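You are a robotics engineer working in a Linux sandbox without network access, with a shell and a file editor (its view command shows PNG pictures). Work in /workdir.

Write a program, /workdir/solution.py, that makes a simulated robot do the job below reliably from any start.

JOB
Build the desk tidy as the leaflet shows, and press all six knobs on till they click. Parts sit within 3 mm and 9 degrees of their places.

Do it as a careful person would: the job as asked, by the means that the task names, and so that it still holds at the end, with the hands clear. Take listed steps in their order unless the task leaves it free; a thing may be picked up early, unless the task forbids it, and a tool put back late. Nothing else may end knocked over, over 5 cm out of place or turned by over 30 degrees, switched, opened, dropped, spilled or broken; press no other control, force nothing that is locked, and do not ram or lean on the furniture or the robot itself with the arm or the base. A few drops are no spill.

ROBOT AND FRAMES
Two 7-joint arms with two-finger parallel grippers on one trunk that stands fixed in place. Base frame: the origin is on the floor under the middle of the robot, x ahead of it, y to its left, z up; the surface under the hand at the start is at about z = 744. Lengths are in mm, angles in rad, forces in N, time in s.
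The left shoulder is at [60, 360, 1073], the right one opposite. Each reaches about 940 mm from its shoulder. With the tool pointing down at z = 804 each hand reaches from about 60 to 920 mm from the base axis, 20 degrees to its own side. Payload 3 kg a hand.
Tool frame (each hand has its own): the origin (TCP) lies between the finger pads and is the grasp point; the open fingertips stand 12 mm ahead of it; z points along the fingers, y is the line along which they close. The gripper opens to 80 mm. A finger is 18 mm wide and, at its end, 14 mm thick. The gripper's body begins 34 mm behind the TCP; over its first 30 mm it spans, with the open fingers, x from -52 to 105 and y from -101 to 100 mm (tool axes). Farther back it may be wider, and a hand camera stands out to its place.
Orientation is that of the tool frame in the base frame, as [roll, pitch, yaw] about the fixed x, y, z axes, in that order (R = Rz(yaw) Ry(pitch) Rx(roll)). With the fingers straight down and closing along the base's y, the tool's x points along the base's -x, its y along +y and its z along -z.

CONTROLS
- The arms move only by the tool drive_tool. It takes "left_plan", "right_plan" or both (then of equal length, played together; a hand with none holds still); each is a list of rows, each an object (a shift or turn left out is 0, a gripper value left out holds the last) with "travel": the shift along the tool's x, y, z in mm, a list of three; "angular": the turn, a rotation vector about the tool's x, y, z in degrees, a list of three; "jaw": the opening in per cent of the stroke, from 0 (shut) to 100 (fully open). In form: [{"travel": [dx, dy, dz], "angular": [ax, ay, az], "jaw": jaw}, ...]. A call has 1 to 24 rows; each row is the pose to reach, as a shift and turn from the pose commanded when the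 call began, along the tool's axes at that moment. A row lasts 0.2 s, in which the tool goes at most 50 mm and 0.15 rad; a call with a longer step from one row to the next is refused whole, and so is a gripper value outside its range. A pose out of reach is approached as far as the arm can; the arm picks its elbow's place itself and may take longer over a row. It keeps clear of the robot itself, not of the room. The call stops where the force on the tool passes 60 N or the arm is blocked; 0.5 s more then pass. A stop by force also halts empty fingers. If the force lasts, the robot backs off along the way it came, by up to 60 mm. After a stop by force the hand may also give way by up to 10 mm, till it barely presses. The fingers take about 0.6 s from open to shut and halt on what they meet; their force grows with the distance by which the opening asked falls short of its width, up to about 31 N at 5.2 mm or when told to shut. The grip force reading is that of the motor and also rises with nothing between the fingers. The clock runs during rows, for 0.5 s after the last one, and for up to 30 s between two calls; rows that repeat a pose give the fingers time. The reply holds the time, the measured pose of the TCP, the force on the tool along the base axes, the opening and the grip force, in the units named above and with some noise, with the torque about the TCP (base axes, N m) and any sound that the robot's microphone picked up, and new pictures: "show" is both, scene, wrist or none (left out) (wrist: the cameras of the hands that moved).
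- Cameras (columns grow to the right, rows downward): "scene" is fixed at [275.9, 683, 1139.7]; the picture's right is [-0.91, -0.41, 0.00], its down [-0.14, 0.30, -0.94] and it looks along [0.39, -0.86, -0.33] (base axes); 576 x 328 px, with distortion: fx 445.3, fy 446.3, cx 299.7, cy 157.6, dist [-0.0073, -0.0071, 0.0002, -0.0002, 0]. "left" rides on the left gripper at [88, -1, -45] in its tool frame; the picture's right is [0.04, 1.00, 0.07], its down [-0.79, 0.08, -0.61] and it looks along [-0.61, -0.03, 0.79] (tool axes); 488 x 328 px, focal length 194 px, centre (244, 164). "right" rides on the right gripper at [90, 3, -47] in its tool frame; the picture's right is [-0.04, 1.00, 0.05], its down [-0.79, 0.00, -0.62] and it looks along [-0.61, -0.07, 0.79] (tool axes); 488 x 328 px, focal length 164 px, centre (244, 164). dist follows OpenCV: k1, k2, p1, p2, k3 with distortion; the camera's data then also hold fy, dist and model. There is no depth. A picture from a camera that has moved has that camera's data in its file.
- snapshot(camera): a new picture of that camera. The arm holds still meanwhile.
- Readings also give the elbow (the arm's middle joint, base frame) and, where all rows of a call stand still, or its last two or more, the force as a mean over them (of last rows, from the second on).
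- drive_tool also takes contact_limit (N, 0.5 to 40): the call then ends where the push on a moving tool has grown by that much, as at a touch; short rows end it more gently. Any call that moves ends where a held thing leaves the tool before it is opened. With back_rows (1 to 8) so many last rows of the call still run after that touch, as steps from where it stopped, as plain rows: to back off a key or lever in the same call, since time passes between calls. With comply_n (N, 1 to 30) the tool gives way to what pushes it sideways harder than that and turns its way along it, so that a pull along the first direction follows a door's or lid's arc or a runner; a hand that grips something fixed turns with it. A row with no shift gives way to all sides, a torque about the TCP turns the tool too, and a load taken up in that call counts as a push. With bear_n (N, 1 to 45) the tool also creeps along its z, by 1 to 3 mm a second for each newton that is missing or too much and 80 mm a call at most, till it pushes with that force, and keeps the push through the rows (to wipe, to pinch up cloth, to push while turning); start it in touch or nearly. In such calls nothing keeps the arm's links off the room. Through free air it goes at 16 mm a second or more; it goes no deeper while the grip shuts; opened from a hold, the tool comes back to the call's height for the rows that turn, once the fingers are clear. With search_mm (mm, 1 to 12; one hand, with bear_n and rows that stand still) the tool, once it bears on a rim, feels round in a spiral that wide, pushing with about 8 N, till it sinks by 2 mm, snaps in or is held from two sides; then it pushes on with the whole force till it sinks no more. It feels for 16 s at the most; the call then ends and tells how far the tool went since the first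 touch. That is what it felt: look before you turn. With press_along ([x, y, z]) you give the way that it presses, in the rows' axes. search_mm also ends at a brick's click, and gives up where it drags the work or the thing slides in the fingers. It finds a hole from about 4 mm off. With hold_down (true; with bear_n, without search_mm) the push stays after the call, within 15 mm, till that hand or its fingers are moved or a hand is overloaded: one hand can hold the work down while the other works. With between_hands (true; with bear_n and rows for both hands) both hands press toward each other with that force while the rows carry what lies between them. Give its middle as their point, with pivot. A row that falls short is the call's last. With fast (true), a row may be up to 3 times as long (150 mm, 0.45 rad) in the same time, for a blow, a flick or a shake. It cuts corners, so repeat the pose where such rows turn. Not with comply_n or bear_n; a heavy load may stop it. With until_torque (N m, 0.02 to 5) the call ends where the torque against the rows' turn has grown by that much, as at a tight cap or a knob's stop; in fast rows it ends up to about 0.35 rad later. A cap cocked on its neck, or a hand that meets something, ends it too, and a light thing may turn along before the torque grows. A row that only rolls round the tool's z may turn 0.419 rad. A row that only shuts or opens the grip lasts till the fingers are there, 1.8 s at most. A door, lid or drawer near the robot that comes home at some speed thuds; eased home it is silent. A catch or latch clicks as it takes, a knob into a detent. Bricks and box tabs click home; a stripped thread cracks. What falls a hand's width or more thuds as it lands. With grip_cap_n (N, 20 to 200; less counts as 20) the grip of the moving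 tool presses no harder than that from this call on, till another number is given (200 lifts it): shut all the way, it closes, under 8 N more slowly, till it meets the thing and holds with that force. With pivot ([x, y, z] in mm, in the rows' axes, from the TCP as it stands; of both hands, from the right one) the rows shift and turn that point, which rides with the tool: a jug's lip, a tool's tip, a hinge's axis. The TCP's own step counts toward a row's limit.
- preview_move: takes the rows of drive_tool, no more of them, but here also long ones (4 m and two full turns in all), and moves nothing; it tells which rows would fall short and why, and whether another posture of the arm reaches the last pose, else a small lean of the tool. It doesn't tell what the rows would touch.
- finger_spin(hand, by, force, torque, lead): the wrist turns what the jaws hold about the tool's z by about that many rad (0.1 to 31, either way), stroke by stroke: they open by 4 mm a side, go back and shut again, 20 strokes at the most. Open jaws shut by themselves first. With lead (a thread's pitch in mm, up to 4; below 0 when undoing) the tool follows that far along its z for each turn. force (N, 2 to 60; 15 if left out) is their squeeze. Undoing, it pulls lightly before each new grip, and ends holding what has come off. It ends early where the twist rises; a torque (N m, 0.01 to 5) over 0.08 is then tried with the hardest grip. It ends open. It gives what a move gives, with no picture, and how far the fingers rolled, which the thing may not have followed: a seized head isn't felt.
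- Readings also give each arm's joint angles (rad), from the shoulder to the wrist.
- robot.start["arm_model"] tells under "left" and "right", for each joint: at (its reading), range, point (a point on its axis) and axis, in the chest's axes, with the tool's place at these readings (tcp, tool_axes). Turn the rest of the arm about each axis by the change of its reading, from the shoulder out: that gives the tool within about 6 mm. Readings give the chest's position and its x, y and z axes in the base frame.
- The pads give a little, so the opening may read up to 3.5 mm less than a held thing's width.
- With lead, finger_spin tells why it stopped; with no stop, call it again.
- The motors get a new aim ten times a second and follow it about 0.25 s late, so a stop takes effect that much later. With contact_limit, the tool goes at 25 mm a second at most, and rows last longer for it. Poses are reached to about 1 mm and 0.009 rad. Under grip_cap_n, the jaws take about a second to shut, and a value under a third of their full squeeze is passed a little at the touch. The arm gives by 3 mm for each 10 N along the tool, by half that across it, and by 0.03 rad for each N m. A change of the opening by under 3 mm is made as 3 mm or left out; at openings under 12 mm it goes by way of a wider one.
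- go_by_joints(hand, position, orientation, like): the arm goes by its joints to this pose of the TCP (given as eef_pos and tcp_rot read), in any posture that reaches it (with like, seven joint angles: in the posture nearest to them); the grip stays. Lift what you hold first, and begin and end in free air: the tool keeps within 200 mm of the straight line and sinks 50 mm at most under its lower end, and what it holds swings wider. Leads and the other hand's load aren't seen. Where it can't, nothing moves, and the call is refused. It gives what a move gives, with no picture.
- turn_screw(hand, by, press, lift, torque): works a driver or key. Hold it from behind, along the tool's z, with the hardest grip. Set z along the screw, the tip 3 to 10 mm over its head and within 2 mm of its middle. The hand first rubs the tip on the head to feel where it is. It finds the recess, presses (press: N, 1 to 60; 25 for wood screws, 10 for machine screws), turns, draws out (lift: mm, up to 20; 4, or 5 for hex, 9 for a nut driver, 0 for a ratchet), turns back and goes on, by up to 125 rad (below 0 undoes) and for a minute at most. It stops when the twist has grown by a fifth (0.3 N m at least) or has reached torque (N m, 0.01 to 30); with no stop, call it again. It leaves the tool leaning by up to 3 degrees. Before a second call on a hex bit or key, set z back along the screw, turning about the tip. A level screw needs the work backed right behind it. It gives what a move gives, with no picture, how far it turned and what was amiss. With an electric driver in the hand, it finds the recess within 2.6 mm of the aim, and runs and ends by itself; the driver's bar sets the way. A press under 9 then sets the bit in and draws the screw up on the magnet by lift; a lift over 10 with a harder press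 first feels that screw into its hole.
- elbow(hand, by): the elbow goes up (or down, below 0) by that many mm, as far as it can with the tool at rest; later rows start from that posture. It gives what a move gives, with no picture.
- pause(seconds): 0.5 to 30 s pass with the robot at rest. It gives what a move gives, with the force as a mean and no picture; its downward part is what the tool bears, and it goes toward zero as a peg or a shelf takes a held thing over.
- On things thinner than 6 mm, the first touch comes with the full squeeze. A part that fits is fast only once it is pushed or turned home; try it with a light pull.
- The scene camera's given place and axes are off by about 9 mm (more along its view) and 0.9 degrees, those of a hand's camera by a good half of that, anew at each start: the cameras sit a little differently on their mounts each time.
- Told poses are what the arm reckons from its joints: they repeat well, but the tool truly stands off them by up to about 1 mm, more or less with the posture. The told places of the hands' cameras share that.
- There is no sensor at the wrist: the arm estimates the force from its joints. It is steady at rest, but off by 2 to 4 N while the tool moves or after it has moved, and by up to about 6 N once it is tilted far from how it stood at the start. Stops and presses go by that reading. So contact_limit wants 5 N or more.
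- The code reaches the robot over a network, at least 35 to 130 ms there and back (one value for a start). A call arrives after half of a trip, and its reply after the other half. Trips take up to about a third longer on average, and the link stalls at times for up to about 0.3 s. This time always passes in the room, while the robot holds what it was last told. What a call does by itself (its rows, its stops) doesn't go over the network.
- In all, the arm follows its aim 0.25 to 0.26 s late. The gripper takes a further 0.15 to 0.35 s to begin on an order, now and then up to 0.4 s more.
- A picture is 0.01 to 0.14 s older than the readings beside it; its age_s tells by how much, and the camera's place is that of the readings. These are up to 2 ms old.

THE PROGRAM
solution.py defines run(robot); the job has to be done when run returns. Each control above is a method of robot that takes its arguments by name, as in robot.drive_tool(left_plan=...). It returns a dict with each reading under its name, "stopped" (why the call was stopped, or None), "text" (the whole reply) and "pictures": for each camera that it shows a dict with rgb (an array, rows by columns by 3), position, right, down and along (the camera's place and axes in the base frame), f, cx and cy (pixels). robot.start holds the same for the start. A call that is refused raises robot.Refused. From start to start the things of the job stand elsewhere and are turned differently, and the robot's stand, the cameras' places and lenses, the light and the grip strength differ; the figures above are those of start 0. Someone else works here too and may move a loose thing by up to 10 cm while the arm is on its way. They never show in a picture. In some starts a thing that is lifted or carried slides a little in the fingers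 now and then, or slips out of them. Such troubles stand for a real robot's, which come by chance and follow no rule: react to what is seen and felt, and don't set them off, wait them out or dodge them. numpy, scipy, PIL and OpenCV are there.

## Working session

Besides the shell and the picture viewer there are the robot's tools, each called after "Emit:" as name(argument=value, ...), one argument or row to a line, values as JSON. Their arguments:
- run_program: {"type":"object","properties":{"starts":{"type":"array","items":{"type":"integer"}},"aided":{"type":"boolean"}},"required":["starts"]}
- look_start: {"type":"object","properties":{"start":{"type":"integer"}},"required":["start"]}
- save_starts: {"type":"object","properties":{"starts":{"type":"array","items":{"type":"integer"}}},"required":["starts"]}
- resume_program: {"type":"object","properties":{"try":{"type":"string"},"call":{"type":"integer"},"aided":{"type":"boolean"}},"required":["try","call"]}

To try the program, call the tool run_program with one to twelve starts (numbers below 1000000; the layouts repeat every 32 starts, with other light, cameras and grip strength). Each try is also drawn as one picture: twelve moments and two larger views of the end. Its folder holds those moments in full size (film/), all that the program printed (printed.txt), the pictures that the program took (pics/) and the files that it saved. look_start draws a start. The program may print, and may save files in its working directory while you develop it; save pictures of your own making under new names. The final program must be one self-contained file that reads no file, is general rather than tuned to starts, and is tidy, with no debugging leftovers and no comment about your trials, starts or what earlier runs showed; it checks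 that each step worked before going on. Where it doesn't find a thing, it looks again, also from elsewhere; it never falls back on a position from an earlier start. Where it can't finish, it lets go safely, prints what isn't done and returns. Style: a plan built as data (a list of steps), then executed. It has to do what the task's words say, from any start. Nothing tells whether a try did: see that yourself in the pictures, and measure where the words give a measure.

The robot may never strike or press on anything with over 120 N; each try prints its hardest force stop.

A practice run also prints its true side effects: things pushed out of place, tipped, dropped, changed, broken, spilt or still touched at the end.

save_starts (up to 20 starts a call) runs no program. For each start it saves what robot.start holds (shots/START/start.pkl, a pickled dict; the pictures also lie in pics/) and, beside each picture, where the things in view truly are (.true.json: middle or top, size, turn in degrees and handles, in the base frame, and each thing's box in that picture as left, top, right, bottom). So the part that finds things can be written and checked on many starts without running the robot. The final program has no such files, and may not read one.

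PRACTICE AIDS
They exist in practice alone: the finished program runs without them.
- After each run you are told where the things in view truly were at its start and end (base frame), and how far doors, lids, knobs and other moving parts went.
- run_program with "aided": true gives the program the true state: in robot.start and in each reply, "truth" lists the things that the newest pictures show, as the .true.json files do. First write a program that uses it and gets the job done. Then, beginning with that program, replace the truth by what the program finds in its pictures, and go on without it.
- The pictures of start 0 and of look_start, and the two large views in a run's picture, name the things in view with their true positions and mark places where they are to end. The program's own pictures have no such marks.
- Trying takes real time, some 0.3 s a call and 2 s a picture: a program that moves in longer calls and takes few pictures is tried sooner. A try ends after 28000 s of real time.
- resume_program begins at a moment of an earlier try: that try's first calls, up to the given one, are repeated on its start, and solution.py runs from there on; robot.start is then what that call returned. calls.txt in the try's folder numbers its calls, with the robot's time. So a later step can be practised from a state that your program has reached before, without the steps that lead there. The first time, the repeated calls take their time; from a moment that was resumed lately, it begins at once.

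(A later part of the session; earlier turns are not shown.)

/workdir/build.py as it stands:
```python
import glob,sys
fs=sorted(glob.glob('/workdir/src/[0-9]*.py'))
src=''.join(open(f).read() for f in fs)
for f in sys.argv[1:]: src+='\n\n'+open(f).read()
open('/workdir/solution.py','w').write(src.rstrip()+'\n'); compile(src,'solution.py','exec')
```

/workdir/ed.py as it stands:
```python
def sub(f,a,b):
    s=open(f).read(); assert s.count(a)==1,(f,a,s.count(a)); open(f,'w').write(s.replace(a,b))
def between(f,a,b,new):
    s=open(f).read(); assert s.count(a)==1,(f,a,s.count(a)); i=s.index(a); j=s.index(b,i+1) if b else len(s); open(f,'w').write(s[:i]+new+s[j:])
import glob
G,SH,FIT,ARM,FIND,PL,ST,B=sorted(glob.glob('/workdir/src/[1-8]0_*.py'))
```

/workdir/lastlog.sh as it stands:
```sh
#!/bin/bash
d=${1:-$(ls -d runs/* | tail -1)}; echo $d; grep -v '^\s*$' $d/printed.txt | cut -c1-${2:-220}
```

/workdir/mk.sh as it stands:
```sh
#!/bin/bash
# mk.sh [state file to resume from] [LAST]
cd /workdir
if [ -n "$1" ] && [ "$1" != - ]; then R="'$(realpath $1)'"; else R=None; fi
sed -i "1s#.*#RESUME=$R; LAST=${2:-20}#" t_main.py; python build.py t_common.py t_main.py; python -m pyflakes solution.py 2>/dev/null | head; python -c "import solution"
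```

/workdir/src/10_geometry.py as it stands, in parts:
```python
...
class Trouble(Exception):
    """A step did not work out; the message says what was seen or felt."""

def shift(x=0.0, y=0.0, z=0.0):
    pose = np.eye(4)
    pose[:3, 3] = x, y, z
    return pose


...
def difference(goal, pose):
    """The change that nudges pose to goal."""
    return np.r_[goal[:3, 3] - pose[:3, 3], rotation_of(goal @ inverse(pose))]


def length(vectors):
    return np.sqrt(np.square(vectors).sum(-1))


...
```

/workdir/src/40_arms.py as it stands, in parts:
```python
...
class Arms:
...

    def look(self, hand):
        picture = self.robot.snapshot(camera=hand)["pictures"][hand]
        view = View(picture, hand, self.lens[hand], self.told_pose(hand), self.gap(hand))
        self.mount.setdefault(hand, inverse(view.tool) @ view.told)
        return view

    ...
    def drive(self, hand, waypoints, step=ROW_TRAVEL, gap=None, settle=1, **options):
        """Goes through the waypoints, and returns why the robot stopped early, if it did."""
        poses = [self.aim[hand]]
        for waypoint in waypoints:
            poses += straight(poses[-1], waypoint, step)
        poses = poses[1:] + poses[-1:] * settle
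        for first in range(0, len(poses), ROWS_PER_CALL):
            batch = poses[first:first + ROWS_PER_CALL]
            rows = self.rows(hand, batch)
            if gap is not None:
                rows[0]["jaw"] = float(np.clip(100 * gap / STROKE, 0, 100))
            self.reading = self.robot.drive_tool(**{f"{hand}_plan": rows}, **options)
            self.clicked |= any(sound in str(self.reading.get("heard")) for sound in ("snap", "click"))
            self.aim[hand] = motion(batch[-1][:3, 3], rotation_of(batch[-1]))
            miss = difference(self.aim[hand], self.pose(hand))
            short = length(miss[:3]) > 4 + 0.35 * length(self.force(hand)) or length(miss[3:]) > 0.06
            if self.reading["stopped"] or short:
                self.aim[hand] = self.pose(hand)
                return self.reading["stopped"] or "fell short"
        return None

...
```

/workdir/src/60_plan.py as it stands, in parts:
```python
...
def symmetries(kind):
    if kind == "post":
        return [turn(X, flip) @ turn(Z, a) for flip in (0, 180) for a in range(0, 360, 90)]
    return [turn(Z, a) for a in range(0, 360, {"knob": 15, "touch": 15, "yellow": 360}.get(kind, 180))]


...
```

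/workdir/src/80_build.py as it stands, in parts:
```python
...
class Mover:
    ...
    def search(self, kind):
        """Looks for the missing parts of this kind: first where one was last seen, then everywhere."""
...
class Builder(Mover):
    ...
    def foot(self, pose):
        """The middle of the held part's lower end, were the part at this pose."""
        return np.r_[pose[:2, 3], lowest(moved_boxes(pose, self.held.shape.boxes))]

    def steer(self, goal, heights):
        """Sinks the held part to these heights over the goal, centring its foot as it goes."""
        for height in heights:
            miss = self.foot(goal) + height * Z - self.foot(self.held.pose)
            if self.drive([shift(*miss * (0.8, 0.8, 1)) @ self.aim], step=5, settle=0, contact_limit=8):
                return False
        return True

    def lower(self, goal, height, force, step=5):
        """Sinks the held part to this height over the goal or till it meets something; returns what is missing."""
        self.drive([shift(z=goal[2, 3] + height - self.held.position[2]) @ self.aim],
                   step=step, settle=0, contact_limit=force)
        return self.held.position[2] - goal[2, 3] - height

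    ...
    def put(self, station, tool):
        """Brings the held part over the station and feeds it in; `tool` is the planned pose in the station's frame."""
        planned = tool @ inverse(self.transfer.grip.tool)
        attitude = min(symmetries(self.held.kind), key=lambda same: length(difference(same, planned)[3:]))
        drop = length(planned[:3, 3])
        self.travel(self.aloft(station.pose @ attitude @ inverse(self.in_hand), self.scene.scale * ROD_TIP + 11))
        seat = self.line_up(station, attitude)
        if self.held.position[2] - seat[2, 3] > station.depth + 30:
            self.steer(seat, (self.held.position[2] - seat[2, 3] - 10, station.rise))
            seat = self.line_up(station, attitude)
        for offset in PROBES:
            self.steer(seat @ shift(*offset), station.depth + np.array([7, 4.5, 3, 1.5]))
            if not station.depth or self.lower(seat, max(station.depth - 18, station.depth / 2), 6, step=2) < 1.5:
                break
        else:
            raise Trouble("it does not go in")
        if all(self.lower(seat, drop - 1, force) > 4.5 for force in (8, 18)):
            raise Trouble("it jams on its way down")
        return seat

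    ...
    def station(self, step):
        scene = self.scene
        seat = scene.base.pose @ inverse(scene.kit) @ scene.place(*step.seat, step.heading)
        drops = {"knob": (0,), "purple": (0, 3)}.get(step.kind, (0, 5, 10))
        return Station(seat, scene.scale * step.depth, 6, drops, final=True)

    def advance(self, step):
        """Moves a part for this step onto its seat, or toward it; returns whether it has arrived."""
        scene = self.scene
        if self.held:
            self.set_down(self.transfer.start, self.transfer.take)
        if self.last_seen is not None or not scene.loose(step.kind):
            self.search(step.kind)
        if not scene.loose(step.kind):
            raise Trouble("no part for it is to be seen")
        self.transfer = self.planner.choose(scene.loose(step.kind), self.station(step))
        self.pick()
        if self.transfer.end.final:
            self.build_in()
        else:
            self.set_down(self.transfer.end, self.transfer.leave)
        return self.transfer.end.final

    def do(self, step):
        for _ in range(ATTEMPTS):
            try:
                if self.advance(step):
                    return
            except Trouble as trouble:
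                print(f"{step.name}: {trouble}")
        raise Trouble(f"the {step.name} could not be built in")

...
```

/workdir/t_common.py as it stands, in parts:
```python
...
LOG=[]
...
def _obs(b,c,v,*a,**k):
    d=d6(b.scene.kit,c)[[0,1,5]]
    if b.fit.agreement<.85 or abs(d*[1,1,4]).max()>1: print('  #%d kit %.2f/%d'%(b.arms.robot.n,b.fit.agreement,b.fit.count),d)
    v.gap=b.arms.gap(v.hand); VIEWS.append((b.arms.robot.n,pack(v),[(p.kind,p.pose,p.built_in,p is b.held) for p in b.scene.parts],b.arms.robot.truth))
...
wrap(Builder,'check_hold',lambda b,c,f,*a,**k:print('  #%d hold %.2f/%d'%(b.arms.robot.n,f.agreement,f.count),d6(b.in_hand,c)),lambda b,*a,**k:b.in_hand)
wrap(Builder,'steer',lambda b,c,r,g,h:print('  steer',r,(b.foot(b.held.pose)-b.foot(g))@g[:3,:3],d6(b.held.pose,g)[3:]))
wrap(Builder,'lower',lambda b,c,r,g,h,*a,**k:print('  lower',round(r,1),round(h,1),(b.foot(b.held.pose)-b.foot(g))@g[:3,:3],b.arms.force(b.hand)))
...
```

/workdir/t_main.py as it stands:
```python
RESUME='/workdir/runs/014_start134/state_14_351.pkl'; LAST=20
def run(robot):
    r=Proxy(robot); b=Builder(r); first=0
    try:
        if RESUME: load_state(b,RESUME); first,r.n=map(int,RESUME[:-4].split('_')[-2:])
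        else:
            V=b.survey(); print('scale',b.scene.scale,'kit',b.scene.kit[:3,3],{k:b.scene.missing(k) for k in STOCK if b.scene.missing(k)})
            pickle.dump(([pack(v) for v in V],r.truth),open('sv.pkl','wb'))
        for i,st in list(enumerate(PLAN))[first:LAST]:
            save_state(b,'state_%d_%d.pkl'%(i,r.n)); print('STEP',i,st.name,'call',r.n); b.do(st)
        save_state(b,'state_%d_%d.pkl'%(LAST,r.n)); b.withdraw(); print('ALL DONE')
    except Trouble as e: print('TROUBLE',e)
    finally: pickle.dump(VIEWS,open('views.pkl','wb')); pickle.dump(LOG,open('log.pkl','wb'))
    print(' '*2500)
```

```bash
cd /workdir && ./lastlog.sh
```

```text
runs/016_start134
STEP 14 back middle knob call 351
 pick right 3.0 [-25, -130, 13] lean0 hd85 -> [85, 0, 105] lean0 hd0  t=550
  #355 refit knob 1.00/40 [-0.07 -0.01  0.01 -0.18]
  #357 refit knob 0.97/32 [ 0.07 -0.26  0.01  0.71]
  #362 kit 0.78/845 [ 0.09 -0.02  0.08]
  #362 hold 0.87/23 [ 0.25  0.07 -0.17 -0.01 -0.14 -0.  ]
  steer True [-0.02  0.01 12.36] [-0.   -0.09 -0.32]
  lower -0.3 5.1 [-0.03 -0.19  4.86] [2.  0.1 2. ]
    #368 {'stopped': "stopped in row 2 (right hand): contact"}
  lower 2.7 -1.0 [ 0.18 -0.1   1.66] [ 2.2 -0.2  2.4]
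  push False [-3.1, -4.1, 21.4]
  #375 kit 0.80/910 [0.01 0.22 0.07]
  #375 refit knob 0.90/40 [-0.05 -0.36  1.74  0.01]
 PRESS_TOP knob
  #380 kit 0.79/1112 [-0.32 -0.09 -0.04]
    #383 {'heard': 'snap'}
  push True [-7.6, 3.6, 25.5]
STEP 15 back left knob call 385
 pick left 3.3 [-140, 91, 15] lean-14 hd-84 -> [85, 70, 107] lean-14 hd-135  t=603
  #388 refit knob 1.00/40 [-0.35  0.38 -0.    0.33]
  #390 refit knob 0.95/40 [0.1  0.05 0.02 0.42]
  #396 kit 0.70/838 [-1.92 -0.2  -0.2 ]
  #396 hold 1.00/26 [ 0.12  0.08 -0.25 -0.01 -0.01 -0.01]
  steer True [-0.64  0.03 11.96] [-0.19  0.45 -0.27]
  lower -0.6 5.1 [-0.77  0.18  4.46] [-0.8  1.2  0.9]
  lower 2.7 -1.0 [-0.49  0.32  1.59] [0.1 1.  4.5]
    #406 {'heard': 'snap'}
  push True [-3.6, 3.2, 26.9]
  #410 kit 0.74/910 [ 0.34  0.36 -0.04]
  #410 refit knob 0.85/40 [ 0.85 -0.08  0.3  -0.01]
STEP 16 back right knob call 410
 pick left 3.3 [-52, 288, 15] lean14 hd-154 -> [85, -70, 107] lean15 hd-90  t=637
  #413 refit knob 0.98/40 [-0.01 -0.02  0.   -0.25]
  #415 refit knob 0.97/32 [-0.11 -0.1   0.01 -0.27]
  #420 kit 0.80/714 [0.08 0.61 0.05]
  #420 hold 0.96/23 [ 0.2  -0.09  0.12  0.01  0.01 -0.  ]
    #421 {'left hand out of reach, approached as far as the arm can': 'row 3 (row 3: the arm is stretched; short by 5.0 mm and 0.0 rad)'}
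  steer False [-12.45 -16.48  18.88] [-0.01  0.05 -0.29]
  lower 0.8 5.1 [-12.75 -16.55   5.88] [ 0.4  1.4 -0.6]
  lower 1.4 -1.0 [-13.02 -16.31   0.38] [0.2 1.8 3.9]
  push False [-1.2, 2.1, 25.5]
  #430 kit 0.79/987 [ 0.19 -0.2   0.05]
  #430 refit knob 0.47/40 [ 0.66  0.08  0.21 -0.01]
  #430 refit knob 0.38/40 [ 0.23 -0.04 -0.13  0.01]
  #430 refit knob 0.46/40 [-0.12  0.05 -0.55  0.  ]
  #430 refit knob 0.42/40 [ 0.    0.12 -0.15  0.01]
  #430 refit knob 0.36/40 [-0.13  0.24 -0.01  0.  ]
back right knob: the knob part is not on its seat
 untwist [0.072, 0.806, 0.73] [0.449, 0.675, 0.185]
 untwist [0.942, 0.7, -0.766] [0.532, 0.567, -0.185]
  #466 kit 0.81/1021 [0.2  0.23 0.01]
  #468 kit 0.85/924 [ 0.19 -0.05 -0.11]
  #472 kit 0.83/874 [-0.19  0.03  0.03]
  #480 kit 0.83/692 [-0.39 -0.13 -0.09]
  #500 kit 0.83/974 [-0.19  0.43  0.  ]
  #506 kit 0.79/977 [ 0.04  0.43 -0.03]
 searched knob missing 1 []
 pick left 3.1 [-136, -234, 13] lean0 hd-97 -> [85, -70, 105] lean0 hd-90  t=836
  #519 refit knob 1.00/40 [ 0.2   0.01  0.   -0.41]
  #521 kit 0.64/105 [-0.14 -0.03 -0.02]
  #521 refit knob 0.15/40 [-0.05  1.82 -0.01  0.22]
back right knob: the knob part is not where it was
 untwist [1.072, 0.103, -0.846] [0.332, 0.068, -0.093]
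  #555 kit 0.82/1062 [0.29 0.25 0.  ]
  #561 kit 0.83/871 [-0.19 -0.08  0.01]
  #569 kit 0.82/705 [-0.37 -0.26 -0.06]
  #589 kit 0.82/973 [-0.44  0.2   0.01]
  #595 kit 0.80/977 [-0.11  0.45 -0.01]
 searched knob missing 1 [('knob', 0.62, 0.98)]
 pick right 3.3 [-83, -255, 15] lean-14 hd-66 -> [85, -70, 107] lean-15 hd89  t=1010
  #609 refit knob 0.98/40 [ 0.18  0.16  0.   -0.89]
  #611 refit knob 0.85/40 [-0.3   0.35  0.02  0.6 ]
  #616 kit 0.76/946 [ 0.27 -0.24 -0.1 ]
  #616 hold 0.96/24 [ 0.34 -0.   -0.33  0.   -0.03  0.  ]
  steer True [-0.43 -0.4  12.28] [-0.11 -0.01 -0.02]
  lower -0.4 5.1 [-0.31 -0.02  4.68] [ 3.4  2.7 -1.3]
  lower 2.5 -1.0 [0.2  0.04 1.49] [1.5 1.3 3.5]
  push False [-5.0, -1.8, 25.2]
  #629 kit 0.80/998 [ 0.19  0.27 -0.02]
  #629 refit knob 0.98/40 [-0.24 -0.22  2.29  0.  ]
 PRESS_TOP knob
  #632 kit 0.81/778 [0.17 0.36 0.04]
  push False [-4.3, -2.3, 30.9]
 PRESS_TOP knob
  #640 kit 0.81/790 [-0.08  0.14 -0.04]
  push False [0.2, -0.7, 19.7]
STEP 17 front middle knob call 644
 pick right 3.2 [-33, -347, 5] lean-15 hd86 -> [15, 0, 107] lean-15 hd44  t=1066
  #647 refit knob 0.98/40 [ 0.22  0.15  0.01 -0.2 ]
  #649 refit knob 0.92/40 [-0.51 -0.2   0.02  0.38]
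  #654 kit 0.78/1035 [0.01 0.48 0.01]
  #654 hold 0.96/24 [ 0.33  0.01 -0.33  0.   -0.01  0.  ]
  steer True [ 0.15 -0.27 11.8 ] [ 0.21 -0.11  0.21]
  lower -0.0 5.1 [-0.14 -0.39  5.1 ] [ 0.7 -0.2  2.4]
  lower 2.3 -1.0 [-0.2  -0.34  1.31] [ 0.9 -1.8  5.8]
    #663 {'heard': 'snap'}
  push True [-4.3, -9.0, 32.9]
  #667 kit 0.84/1044 [0.18 0.27 0.04]
  #667 refit knob 0.98/40 [ 0.58 -0.34  0.55 -0.02]
STEP 18 front right knob call 667
 pick right 3.3 [-99, -312, 15] lean-14 hd-17 -> [15, -70, 107] lean-14 hd134  t=1095
  #671 refit knob 1.00/40 [0.1 0.1 0.  0. ]
  #673 refit knob 1.00/40 [ 0.08  0.06  0.02 -0.92]
  #679 kit 0.82/728 [0.58 0.25 0.07]
  #679 hold 0.96/25 [ 0.16  0.11 -0.17 -0.01  0.02 -0.  ]
  steer True [ 1.05 -0.41 11.41] [ 0.01 -0.12 -0.01]
  lower 0.8 5.1 [ 0.08 -0.07  5.91] [2.2 0.7 2.3]
    #685 {'stopped': "stopped in row 2 (right hand): contact"}
  lower 3.4 -1.0 [-0.26  0.17  2.41] [1.4 0.8 1.4]
    #688 {'heard': 'snap'}
  push True [-6.0, -6.9, 33.2]
  #693 kit 0.84/788 [0.29 0.26 0.02]
  #693 refit knob 0.93/40 [ 0.47 -0.13  0.88 -0.01]
STEP 19 front left knob call 693
  #709 kit 0.85/876 [ 0.06  0.21 -0.01]
  #711 kit 0.77/1047 [ 0.25  0.29 -0.02]
  #715 kit 0.77/1071 [ 0.38  0.59 -0.11]
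  #717 kit 0.76/890 [-0.03 -0.12  0.06]
  #725 kit 0.83/718 [ 0.   -0.03  0.07]
  #743 kit 0.80/800 [-0.12  0.48 -0.03]
  #745 kit 0.76/995 [-0.1   0.38 -0.03]
  #747 kit 0.80/906 [ 0.25  0.06 -0.  ]
  #751 kit 0.81/967 [-0.14  0.43 -0.03]
  #753 kit 0.79/1009 [ 0.2   0.19 -0.02]
  #759 kit 0.79/649 [-0.29 -0.56  0.01]
 searched knob missing 1 []
front left knob: no part for it is to be seen
  #776 kit 0.80/809 [-0.26  0.14 -0.05]
  #778 kit 0.74/998 [-0.14  0.56 -0.03]
  #780 kit 0.81/893 [ 0.41 -0.05 -0.02]
  #782 kit 0.85/1109 [0.08 0.12 0.08]
  #784 kit 0.78/961 [ 0.19  0.51 -0.02]
  #786 kit 0.79/1024 [-0.05  0.08 -0.  ]
  #792 kit 0.79/641 [-0.25 -0.88  0.03]
  #810 kit 0.85/879 [ 0.04  0.13 -0.01]
  #812 kit 0.77/1022 [ 0.45  0.27 -0.01]
  #816 kit 0.76/1074 [ 0.4   0.53 -0.19]
  #818 kit 0.77/893 [-0.29 -0.12  0.07]
 searched knob missing 1 []
front left knob: no part for it is to be seen
  #843 kit 0.85/876 [-0.03  0.3  -0.04]
  #845 kit 0.77/1051 [ 0.47  0.2  -0.02]
  #849 kit 0.78/1070 [ 0.24  0.62 -0.17]
  #851 kit 0.75/876 [-0.25 -0.06  0.08]
  #859 kit 0.85/720 [-0.03 -0.16  0.08]
  #877 kit 0.77/821 [-0.06  0.41 -0.04]
  #879 kit 0.76/997 [-0.37  0.63 -0.04]
  #881 kit 0.81/902 [0.44 0.05 0.  ]
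  #883 kit 0.84/1120 [ 0.18 -0.01  0.06]
  #885 kit 0.79/974 [-0.04  0.43 -0.  ]
  #887 kit 0.80/1017 [ 0.14  0.09 -0.04]
  #893 kit 0.79/653 [-0.18 -0.59  0.04]
 searched knob missing 1 []
front left knob: no part for it is to be seen
 untwist [-0.204, 0.087, 0.494] [0.262, 0.077, 0.016]
  #912 kit 0.79/794 [-0.25  0.26 -0.04]
  #914 kit 0.75/986 [-0.12  0.55 -0.04]
  #916 kit 0.82/890 [ 0.29 -0.    0.  ]
  #920 kit 0.79/948 [-0.05  0.41 -0.02]
  #922 kit 0.78/999 [ 0.2  -0.01 -0.02]
  #928 kit 0.81/641 [-0.19 -0.68  0.06]
  #937 kit 0.85/424 [-0.39 -0.31 -0.04]
  #946 kit 0.85/874 [-0.07  0.27  0.02]
  #948 kit 0.77/1009 [ 0.45  0.22 -0.01]
  #950 kit 0.85/980 [-0.    0.02 -0.03]
  #952 kit 0.77/1077 [ 0.42  0.67 -0.19]
  #954 kit 0.78/850 [-0.31 -0.12  0.06]
  #962 kit 0.84/702 [-0.25 -0.14  0.01]
 searched knob missing 1 []
front left knob: no part for it is to be seen
  #979 kit 0.84/873 [-0.09  0.25  0.02]
  #981 kit 0.77/1006 [ 0.42  0.2  -0.03]
  #985 kit 0.77/1080 [ 0.25  0.56 -0.18]
  #987 kit 0.78/855 [-0.12 -0.07  0.07]
  #995 kit 0.84/706 [-0.18 -0.12  0.02]
front left knob: the arm stopped on its way (fell short)
  #1013 kit 0.85/880 [-0.14  0.14 -0.05]
  #1015 kit 0.75/1054 [ 0.43  0.36 -0.01]
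  #1017 kit 0.84/999 [ 0.06  0.05 -0.08]
  #1019 kit 0.78/1059 [ 0.33  0.58 -0.15]
  #1021 kit 0.79/872 [-0.19 -0.19  0.07]
  #1047 kit 0.79/801 [-0.28  0.32 -0.04]
  #1049 kit 0.76/992 [-0.15  0.63 -0.03]
  #1051 kit 0.81/900 [ 0.31 -0.06  0.  ]
  #1055 kit 0.80/964 [ 0.08  0.48 -0.03]
  #1057 kit 0.79/1015 [ 0.   -0.04 -0.01]
  #1063 kit 0.80/645 [-0.21 -0.63  0.01]
 searched knob missing 1 []
front left knob: no part for it is to be seen
  #1080 kit 0.80/793 [-0.11  0.3  -0.05]
  #1082 kit 0.76/987 [-0.14  0.63 -0.04]
  #1084 kit 0.81/896 [ 0.25 -0.07 -0.  ]
  #1086 kit 0.85/1113 [0.29 0.11 0.07]
  #1088 kit 0.79/950 [ 0.15  0.51 -0.03]
  #1090 kit 0.79/1018 [-0.12 -0.1  -0.01]
  #1096 kit 0.81/640 [ 0.   -0.55  0.03]
  #1114 kit 0.83/874 [-0.06  0.25  0.  ]
  #1116 kit 0.77/1014 [ 0.45  0.26 -0.01]
  #1118 kit 0.85/981 [-0.1  -0.03 -0.06]
  #1120 kit 0.76/1066 [ 0.27  0.58 -0.16]
  #1122 kit 0.77/885 [-0.18 -0.15  0.06]
  #1130 kit 0.84/714 [ 0.03 -0.15  0.07]
 searched knob missing 1 []
front left knob: no part for it is to be seen
 untwist [-0.195, 0.192, 0.511] [0.26, 0.169, 0.028]
  #1149 kit 0.84/874 [-0.    0.11 -0.04]
  #1151 kit 0.77/1045 [ 0.34  0.26 -0.  ]
  #1153 kit 0.79/993 [ 0.03  0.06 -0.06]
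  #1155 kit 0.77/1058 [ 0.24  0.62 -0.18]
  #1157 kit 0.75/885 [-0.06 -0.15  0.05]
  #1165 kit 0.84/718 [ 0.01 -0.22  0.  ]
  #1183 kit 0.78/807 [-0.18  0.36 -0.03]
  #1185 kit 0.74/998 [-0.26  0.58 -0.05]
  #1187 kit 0.81/897 [ 0.39  0.03 -0.  ]
  #1191 kit 0.80/960 [ 0.08  0.41 -0.02]
  #1193 kit 0.79/1012 [ 0.2  -0.04 -0.02]
  #1199 kit 0.79/646 [-0.21 -0.67  0.01]
 searched knob missing 1 []
front left knob: no part for it is to be seen
TROUBLE the front left knob could not be built in
```

```bash
cd /workdir && python - <<'E'
from ed import *
sub(ARM,'4 + 0.35 * length','4 + 0.8 * length')
sub(ARM,'''            self.clicked |= any(sound in str(self.reading.get("heard")) for sound in ("snap", "click"))
''','''            self.listen(self.reading)
''')
sub(ARM,'''    def look(self, hand):
        picture = self.robot.snapshot(camera=hand)["pictures"][hand]
''','''    def listen(self, reply):
        self.clicked |= any(sound in str(reply.get("heard")) for sound in ("snap", "click"))

    def look(self, hand):
        reply = self.robot.snapshot(camera=hand)
        self.listen(reply)
        picture = reply["pictures"][hand]
''')
sub(B,'''        planned = tool @ inverse(self.transfer.grip.tool)
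        attitude = min(symmetries(self.held.kind), key=lambda same: length(difference(same, planned)[3:]))
        drop = length(planned[:3, 3])
''','''        attitude = min(symmetries(self.held.kind), key=lambda same: length(difference(same, tool @ self.in_hand)[3:]))
        drop = length((tool @ inverse(self.transfer.grip.tool))[:3, 3])
''')
sub(B,'''            self.steer(seat @ shift(*offset), station.depth + np.array([7, 4.5, 3, 1.5]))
            if not station.depth or self.lower(seat, max(station.depth - 18, station.depth / 2), 6, step=2) < 1.5:
''','''            if self.steer(seat @ shift(*offset), station.depth + np.array([7, 4.5, 3, 1.5])) > 3:
                raise Trouble("it cannot be brought over its place")
            if not station.depth or self.lower(seat, max(station.depth - 18, station.depth / 2), 6, step=2) < 1.5:
''')
between(B,'    def steer(','    def lower(','''    def steer(self, goal, heights):
        """Sinks the held part to these heights over the goal, centring its foot; returns how far that is off."""
        for height in heights:
            miss = self.foot(goal) + height * Z - self.foot(self.held.pose)
            if self.drive([shift(*miss * (0.8, 0.8, 1)) @ self.aim], step=5, settle=0, contact_limit=8):
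                break
        return length((self.foot(goal) - self.foot(self.held.pose))[:2])

''')
sub(B,'''            raise Trouble("no part for it is to be seen")''','''            raise Impasse("no part for it is to be seen")''')
sub(B,'''raise Trouble(f"the {step.name} could not be built in")''','''raise Impasse("it failed too often")''')
sub(G,'''def shift(x''','''class Impasse(Exception):
    """Trying again would not help; the message says why."""


def shift(x''')
sub('t_main.py','except Trouble','except (Trouble,Impasse)')
sub('t_common.py','b.fit.agreement<.85 or abs(d*[1,1,4]).max()>1:','b.fit.agreement<.68 or abs(d*[1,1,4]).max()>1.5:')
E
cat > brief.sh <<'E'
#!/bin/bash
# only the unusual lines of the last N runs
for d in $(ls -d runs/* | tail -${1:-1}); do echo "== $d"; python - $d <<'P'
import sys,re
step='';n=0
for l in open(sys.argv[1]+'/printed.txt'):
    l=l.rstrip()
    if not l.strip() or 'untwist' in l or "'snap'" in l or 'push True' in l or 'steer' in l or re.search(r'contact"}$',l): continue
    if l.startswith('STEP'): step=l; continue
    m=re.search(r'(refit \w+|hold) ([\d.]+)/(\d+) \[(.*)\]',l)
    if m:
        v=[abs(float(x)) for x in m[4].split()]
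        if float(m[2])>.7 and int(m[3])>=8 and max(v[:3])<1.5 and max(v[3:])<3: continue
    m=re.search(r'lower ([-\d.]+) ([-\d.]+)',l)
    if m and float(m[1])<(1.5 if float(m[2])>0 else 3.6 if 'knob' in step else 2): continue
    if l.startswith(' pick') and 'STOP' not in l: step+=' |'+l; continue
    if step: print(step[:170]); step=''
    print(re.sub(' +',' ',l)[:190]); n+=1
    if n>60: print('...'); break
P
done
E
chmod +x brief.sh; sed -i "s/print('  steer',r,/print('  steer',/" t_common.py; ./mk.sh
```

```text
(no output)
```

Emit:
run_program(
  starts=[129,138,141,147],
)

```text
start 129: the program ran to its end; ended at 852 s after 525 calls; force stops 0; side effects: none; picture: runs/017_start129/film.png
truly, at the start (base frame, mm): grooved post middle [439.0, 46.0, 782.0], turned 79.0 degrees; grooved post middle [465.0, 269.0, 791.0], turned -8.0 degrees; grooved post middle [667.0, 286.0, 791.0], turned -120.0 degrees; grooved post middle [564.0, -299.0, 791.0], turned 102.0 degrees; grooved post middle [428.0, -153.0, 755.0], turned -81.0 degrees; grooved post middle [743.0, -256.0, 791.0], turned -101.0 degrees; teal tidy panel middle [550.0, 169.0, 793.0], turned 96.0 degrees; teal tidy panel middle [587.0, -186.0, 793.0], turned -84.0 degrees; yellow tidy panel middle [606.0, 175.0, 792.0], turned -84.0 degrees; yellow tidy panel middle [662.0, 181.0, 792.0], turned -84.0 degrees; orange tidy panel middle [531.0, -192.0, 786.0], turned -84.0 degrees; purple divider middle [643.0, -180.0, 785.0], turned -84.0 degrees; pink tidy panel middle [494.0, 163.0, 778.0], turned -84.0 degrees; pink tidy panel middle [699.0, -174.0, 778.0], turned 96.0 degrees; raspberry knob middle [435.0, 1.0, 752.0], turned 54.0 degrees; raspberry knob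 middle [415.0, 113.0, 752.0], turned 55.0 degrees
truly, at the end (base frame, mm): grooved post middle [681.0, -63.0, 803.0], turned 6.0 degrees; grooved post middle [602.0, 60.0, 803.0], turned -84.0 degrees; grooved post middle [667.0, 68.0, 803.0], turned -173.0 degrees; grooved post middle [617.0, -70.0, 803.0], turned 95.0 degrees; grooved post middle [609.0, -5.0, 803.0], turned 8.0 degrees; grooved post middle [674.0, 2.0, 803.0], turned -173.0 degrees; teal tidy panel middle [670.0, 35.0, 801.0], turned 96.0 degrees; teal tidy panel middle [678.0, -30.0, 801.0], turned -84.0 degrees; yellow tidy panel middle [634.0, 63.0, 800.0], turned 7.0 degrees; yellow tidy panel middle [649.0, -67.0, 800.0], turned 7.0 degrees; orange tidy panel middle [642.0, -2.0, 794.0], turned 6.0 degrees; purple divider middle [645.0, -34.0, 785.0], turned -84.0 degrees; pink tidy panel middle [606.0, 27.0, 787.0], turned -83.0 degrees; pink tidy panel middle [613.0, -37.0, 787.0], turned 96.0 degrees; raspberry knob middle [682.0, -63.0, 848.0], turned -70.0 degrees; raspberry knob middle [609.0, -5.0, 848.0], turned -101.0 degrees

start 138: the program ran to its end; ended at 926 s after 590 calls; force stops 0; side effects: none; picture: runs/017_start138/film.png
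truly, at the start (base frame, mm): grooved post middle [517.0, 508.0, 755.0], turned -162.0 degrees; grooved post middle [591.0, 526.0, 755.0], turned 54.0 degrees; grooved post middle [709.0, 451.0, 793.0], turned 81.0 degrees; grooved post middle [508.0, 100.0, 783.0], turned 26.0 degrees; grooved post middle [691.0, -147.0, 793.0], turned 87.0 degrees; grooved post middle [830.0, -146.0, 793.0], turned 118.0 degrees; teal tidy panel middle [663.0, -41.0, 794.0], turned -80.0 degrees; teal tidy panel middle [720.0, -31.0, 794.0], turned 100.0 degrees; yellow tidy panel middle [603.0, 320.0, 793.0], turned 100.0 degrees; yellow tidy panel middle [606.0, -50.0, 793.0], turned 100.0 degrees; orange tidy panel middle [546.0, 311.0, 788.0], turned 100.0 degrees; purple divider middle [777.0, -22.0, 787.0], turned 100.0 degrees; pink tidy panel middle [660.0, 330.0, 780.0], turned -80.0 degrees; pink tidy panel middle [717.0, 340.0, 780.0], turned 100.0 degrees; raspberry knob middle [495.0, 182.0, 753.0], turned -17.0 degrees; raspberry knob middle [528.0, -17.0, 753.0], turned 68.0 degrees
truly, at the end (base frame, mm): grooved post middle [664.0, 214.0, 805.0], turned -80.0 degrees; grooved post middle [686.0, 81.0, 805.0], turned 101.0 degrees; grooved post middle [742.0, 159.0, 805.0], turned 10.0 degrees; grooved post middle [753.0, 92.0, 805.0], turned 10.0 degrees; grooved post middle [675.0, 148.0, 805.0], turned -80.0 degrees; grooved post middle [730.0, 225.0, 805.0], turned 98.0 degrees; teal tidy panel middle [736.0, 192.0, 803.0], turned -80.0 degrees; teal tidy panel middle [748.0, 126.0, 803.0], turned 99.0 degrees; yellow tidy panel middle [720.0, 87.0, 802.0], turned 9.0 degrees; yellow tidy panel middle [697.0, 220.0, 802.0], turned 10.0 degrees; orange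 tidy panel middle [709.0, 153.0, 796.0], turned -170.0 degrees; purple divider middle [714.0, 120.0, 787.0], turned 99.0 degrees; pink tidy panel middle [670.0, 181.0, 789.0], turned -81.0 degrees; pink tidy panel middle [680.0, 114.0, 789.0], turned 100.0 degrees; raspberry knob middle [675.0, 147.0, 852.0], turned 175.0 degrees; raspberry knob middle [686.0, 81.0, 852.0], turned 82.0 degrees

start 141: the program ran to its end; ended at 450 s after 271 calls; force stops 0; side effects: none; picture: runs/017_start141/film.png
truly, at the start (base frame, mm): grooved post middle [474.0, 290.0, 797.0], turned 118.0 degrees; grooved post middle [440.0, 157.0, 787.0], turned 99.0 degrees; grooved post middle [795.0, 277.0, 760.0], turned 87.0 degrees; grooved post middle [505.0, -146.0, 797.0], turned 10.0 degrees; grooved post middle [510.0, -201.0, 797.0], turned -116.0 degrees; grooved post middle [710.0, -283.0, 787.0], turned -38.0 degrees; teal tidy panel middle [567.0, 214.0, 798.0], turned -85.0 degrees; teal tidy panel middle [653.0, -139.0, 798.0], turned 95.0 degrees; yellow tidy panel middle [511.0, 210.0, 797.0], turned 95.0 degrees; yellow tidy panel middle [710.0, -134.0, 797.0], turned 95.0 degrees; orange tidy panel middle [680.0, 224.0, 791.0], turned 95.0 degrees; purple divider middle [540.0, -148.0, 791.0], turned 95.0 degrees; pink tidy panel middle [597.0, -144.0, 784.0], turned 95.0 degrees; pink tidy panel middle [624.0, 219.0, 784.0], turned -85.0 degrees; raspberry knob middle [458.0, 357.0, 757.0], turned -19.0 degrees; raspberry knob middle [485.0, 69.0, 767.0], turned 153.0 degrees
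truly, at the end (base frame, mm): grooved post middle [544.0, 163.0, 770.0], turned 5.0 degrees; grooved post middle [623.0, 40.0, 808.0], turned 95.0 degrees; grooved post middle [689.0, 46.0, 808.0], turned -175.0 degrees; grooved post middle [684.0, 111.0, 808.0], turned 5.0 degrees; grooved post middle [629.0, -26.0, 808.0], turned 95.0 degrees; grooved post middle [695.0, -21.0, 808.0], turned -85.0 degrees; teal tidy panel middle [567.0, 215.0, 798.0], turned -85.0 degrees; teal tidy panel middle [653.0, -138.0, 798.0], turned 95.0 degrees; yellow tidy panel middle [511.0, 210.0, 797.0], turned 94.0 degrees; yellow tidy panel middle [710.0, -134.0, 797.0], turned 95.0 degrees; orange tidy panel middle [680.0, 224.0, 791.0], turned 95.0 degrees; purple divider middle [540.0, -148.0, 791.0], turned 95.0 degrees; pink tidy panel middle [597.0, -143.0, 784.0], turned 95.0 degrees; pink tidy panel middle [623.0, 219.0, 784.0], turned -85.0 degrees; raspberry knob middle [458.0, 357.0, 757.0], turned -19.0 degrees; raspberry knob middle [484.0, 70.0, 767.0], turned 153.0 degrees

start 147: the program ran to its end; ended at 1062 s after 623 calls; force stops 0; side effects: none; picture: runs/017_start147/film.png
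truly, at the start (base frame, mm): grooved post middle [603.0, 276.0, 781.0], turned 78.0 degrees; grooved post middle [521.0, 352.0, 770.0], turned 72.0 degrees; grooved post middle [767.0, -21.0, 770.0], turned 108.0 degrees; grooved post middle [433.0, -315.0, 781.0], turned -143.0 degrees; grooved post middle [454.0, -285.0, 781.0], turned -42.0 degrees; grooved post middle [665.0, -411.0, 742.0], turned 167.0 degrees; teal tidy panel middle [597.0, 185.0, 782.0], turned -96.0 degrees; teal tidy panel middle [538.0, 192.0, 782.0], turned -96.0 degrees; yellow tidy panel middle [716.0, 173.0, 781.0], turned -96.0 degrees; yellow tidy panel middle [616.0, -198.0, 781.0], turned -96.0 degrees; orange tidy panel middle [657.0, 179.0, 775.0], turned 84.0 degrees; purple divider middle [497.0, -185.0, 774.0], turned -96.0 degrees; pink tidy panel middle [676.0, -204.0, 767.0], turned -96.0 degrees; pink tidy panel middle [557.0, -191.0, 767.0], turned 84.0 degrees; raspberry knob middle [435.0, -78.0, 739.0], turned 131.0 degrees; raspberry knob middle [625.0, 348.0, 739.0], turned 11.0 degrees
truly, at the end (base frame, mm): grooved post middle [698.0, 54.0, 793.0], turned 174.0 degrees; grooved post middle [621.0, -8.0, 793.0], turned 84.0 degrees; grooved post middle [690.0, -16.0, 793.0], turned -96.0 degrees; grooved post middle [628.0, 61.0, 793.0], turned -6.0 degrees; grooved post middle [613.0, -78.0, 793.0], turned 84.0 degrees; grooved post middle [683.0, -85.0, 793.0], turned 84.0 degrees; teal tidy panel middle [686.0, -51.0, 791.0], turned -96.0 degrees; teal tidy panel middle [693.0, 18.0, 791.0], turned -96.0 degrees; yellow tidy panel middle [647.0, -82.0, 790.0], turned -6.0 degrees; yellow tidy panel middle [663.0, 58.0, 790.0], turned -6.0 degrees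; orange tidy panel middle [655.0, -12.0, 784.0], turned 174.0 degrees; purple divider middle [652.0, -46.0, 774.0], turned -96.0 degrees; pink tidy panel middle [617.0, -43.0, 776.0], turned -96.0 degrees; pink tidy panel middle [624.0, 27.0, 776.0], turned 84.0 degrees; raspberry knob middle [698.0, 54.0, 843.0], turned -55.0 degrees; raspberry knob middle [614.0, -77.0, 843.0], turned 43.0 degrees
```

```bash
cd /workdir && ./brief.sh 4
```

```text
== runs/017_start129
scale 0.9398767615992066 kit [597.39 -5.91 754.51] {}
STEP 2 back right post call 109 | pick right 1.6 [-160, 72, 62] lean0 hd73 -> [85, -70, 84] lean0 hd0  t=183
 lower 8.4 66.6 [ 1.14 -0.21 74.96] [-0.6 1.2 -0.8]
STEP 8 left yellow side panel call 243 | pick left 1.7 [30, 190, 55] lean0 hd-90 -> [50, 70, 64] lean0 hd0  t=405
 lower 3.2 -1.0 [-0.15 -0.49 2.16] [ 0.5 -0.8 2.3]
STEP 9 right yellow side panel call 266 | pick left 1.7 [90, 190, 55] lean0 hd-90 -> [50, -70, 64] lean0 hd0  t=446
 lower 3.1 -1.0 [ 0.09 -0.78 2.06] [-0.1 0.3 2.3]
STEP 19 front left knob call 500 | pick right 3.6 [-156, 254, 7] lean15 hd-176 -> [15, 70, 108] lean15 hd90  t=808
ALL DONE
== runs/017_start138
scale 0.9637972076844915 kit [661.4 144.43 755.07] {}
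STEP 0 back middle post call 68 | pick left 1.6 [101, 305, 72] lean0 hd71 -> [85, 0, 84] lean0 hd0  t=99
 lower 8.1 68.7 [-0.07 -0.08 76.79] [-2.6 0.5 -0.8]
 lower 8.0 68.7 [-0.15 0.64 76.69] [-1.6 1.6 1.6]
STEP 1 back left post call 99
 pick right 7.5 [122, -326, 72] lean9 hd18 -> [-63, -90, 72] lean10 hd180 STOPOVER t=165
STEP 2 back right post call 147 | pick left 1.9 [-165, -20, 62] lean0 hd16 -> [85, -70, 84] lean0 hd0  t=250
 lower 7.5 68.7 [-0.03 0.15 76.15] [-1.5 0.9 0.1]
 lower 16.8 68.7 [-1.39 -0.1 85.46] [-1.9 1.4 0. ]
 lower 8.0 68.7 [ 1.73 0.15 76.63] [-0.6 1.5 -0.8]
STEP 10 purple divider call 332
 pick right 10.5 [90, -190, 56] lean0 hd90 -> [-90, -190, 56] lean0 hd90 STOPOVER t=545
STEP 14 back middle knob call 441 | pick left 4.3 [30, -137, 15] lean-15 hd-97 -> [85, 0, 107] lean-15 hd-89  t=714
 #463 refit knob 0.98/40 [-0.02 0.12 2.12 0. ]
STEP 15 back left knob call 463 | pick left 3.3 [-63, 120, 14] lean0 hd-37 -> [85, 70, 105] lean0 hd-89  t=742
 #484 {'heard': 'pop'}
 #488 refit knob 1.00/40 [0.03 0.28 2.87 0.01]
STEP 19 front left knob call 562 | pick left 3.3 [-68, -303, 15] lean14 hd-24 -> [15, 70, 107] lean14 hd-179  t=881
ALL DONE
== runs/017_start141
scale 0.9460540847835167 kit [609.92 37.81 759.17] {}
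STEP 0 back middle post call 68 | pick left 11.6 [180, 240, 8] lean-30 hd172 -> [85, 5, 98] lean60 hd-90  t=96
 #81 hold 0.55/66 [-1.1 -0.26 1.54 0. -0.49 -0.09]
 lower 46.1 9.0 [ 2.34 -0.62 54.89] [-3.5 -2.4 0.2]
 lower 20.0 9.0 [ 7.69 -0.39 28.79] [-4.3 0.8 1.1]
back middle post: it jams on its way down
 | pick left 11.5 [180, 240, 8] lean-29 hd172 -> [85, 5, 98] lean60 hd-90  t=181
 #105 refit post 1.00/92 [ 1.55 -0.08 0.01 0.11]
 lower 9.0 67.1 [ 0.21 -0.42 76.04] [-3.1 -0.8 2.7]
STEP 1 back left post call 128 | pick left 1.6 [-127, -185, 72] lean0 hd5 -> [85, 70, 84] lean0 hd0  t=221
 lower 8.3 67.1 [-0.21 0.12 75.38] [ 0.6 1.1 -1. ]
 lower 8.6 67.1 [-0.55 0.16 75.66] [0.9 0.6 0.7]
 lower 8.4 67.1 [ 0.96 -0.67 75.47] [-0.9 1.4 -1.3]
 lower 4.0 67.1 [ 0.31 -0.13 71.08] [ 0.8 -2.9 -0.8]
STEP 4 front right post call 211 | pick left 1.6 [-126, -243, 72] lean0 hd149 -> [15, -70, 84] lean0 hd0  t=338
 lower 8.0 67.1 [ 0.09 -0.14 75.07] [ 0.4 0.2 -0.4]
 lower 8.1 67.1 [-0.44 0.01 75.19] [ 3.1 0.1 -0.3]
STEP 5 front left post call 244 | pick right 1.8 [-121, 278, 72] lean0 hd23 -> [15, 70, 84] lean0 hd0  t=393
front left post: the arm stopped on its way (fell short)
 | pick right 1.8 [-121, 278, 72] lean0 hd23 -> [15, 70, 84] lean0 hd0  t=407
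 #257 {'stopped': 'stopped in row 13 (right hand): the held thing left the tool; the commanded pose is now the measured one'}
front left post: the post part slipped out of the fingers
 searched post missing 0 [('post', 0.66, 0.93)]
front left post: no hand gets at it
front left post: no hand gets at it
front left post: no hand gets at it
front left post: no hand gets at it
front left post: no hand gets at it
front left post: no hand gets at it
TROUBLE it failed too often
== runs/017_start147
scale 0.996837415782407 kit [606.58 -6.22 741.7 ] {'post': 1}
STEP 2 back right post call 113 | pick right 7.1 [101, -434, 6] lean-50 hd-89 -> [85, -74, 89] lean40 hd89  t=207
 lower 7.9 71.7 [ -0.06 0.66 -79.5 ] [ 1. -1.2 2.2]
STEP 3 front middle post call 140 | pick left 1.6 [-122, -294, 72] lean0 hd143 -> [15, 0, 84] lean0 hd0  t=253
front middle post: the post part cannot be reached: the hand met something
front middle post: the arm stopped on its way (fell short)
STEP 4 front right post call 172
 #237 kit 0.67/523 [-0.25 -0.16 -0.09]
 searched post missing 0 [('post', 0.51, 0.29), ('post', 0.46, 0.34), ('post', 0.45, 0.0), ('post', 0.39, 0.0), ('post', 0.36, 0.22), ('post', 0.36, 0.0), ('post', 0.33, 0.0), ('post', 0.33,
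STEP 6 left teal back panel call 284 | pick right 1.6 [-90, 190, 73] lean0 hd90 -> [85, 35, 82] lean0 hd89  t=532
left teal back panel: the arm stopped on its way (fell short)
STEP 13 right pink front panel call 436 | pick right 4.1 [90, -190, 50] lean0 hd90 -> [15, -35, 64] lean0 hd89  t=788
right pink front panel: the arm stopped on its way (fell short)
 | pick right 4.1 [90, -190, 50] lean0 hd90 -> [15, -35, 64] lean0 hd89  t=793
 #443 refit pink 0.86/14 [-1.58 0.27 -0. -0.21]
 #450 hold 0.60/33 [ 0.11 -0.12 -0.04 0.05 0.09 -0.07]
STEP 15 back left knob call 488 | pick left 2.9 [-162, -90, 3] lean0 hd170 -> [85, 70, 105] lean0 hd0  t=869
 #512 {'heard': 'pop'}
 #515 refit knob 0.95/40 [-0.37 -0.12 1.64 -0. ]
STEP 16 back right knob call 515 | pick left 2.6 [-120, -189, 13] lean0 hd-176 -> [85, -70, 105] lean0 hd0  t=908
 #527 hold 0.61/23 [ 0.26 -0. -0.25 0. -0.1 0. ]
STEP 17 front middle knob call 540 | pick left 2.4 [-156, -226, 3] lean0 hd-1 -> [15, 0, 105] lean0 hd0  t=944
 #543 refit knob 1.00/40 [-1.62 0.21 -0. -0.1 ]
 lower 2.4 -1.0 [ 0.04 -0.32 1.3 ] [-0.6 -0.7 3.5]
 #563 {'heard': 'pop'}
 #566 refit knob 0.85/40 [-0.18 -0.15 1.5 -0. ]
STEP 18 front right knob call 566 | pick left 3.0 [-19, 354, 3] lean0 hd-97 -> [15, -70, 105] lean0 hd0  t=977
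 #591 {'heard': 'pop'}
 #594 refit knob 0.98/40 [-0.28 -0.17 1.78 -0.01]
STEP 19 front left knob call 594 | pick right 2.5 [-166, 237, 3] lean0 hd3 -> [15, 70, 105] lean0 hd89  t=1015
 #618 {'heard': 'pop'}
ALL DONE
```

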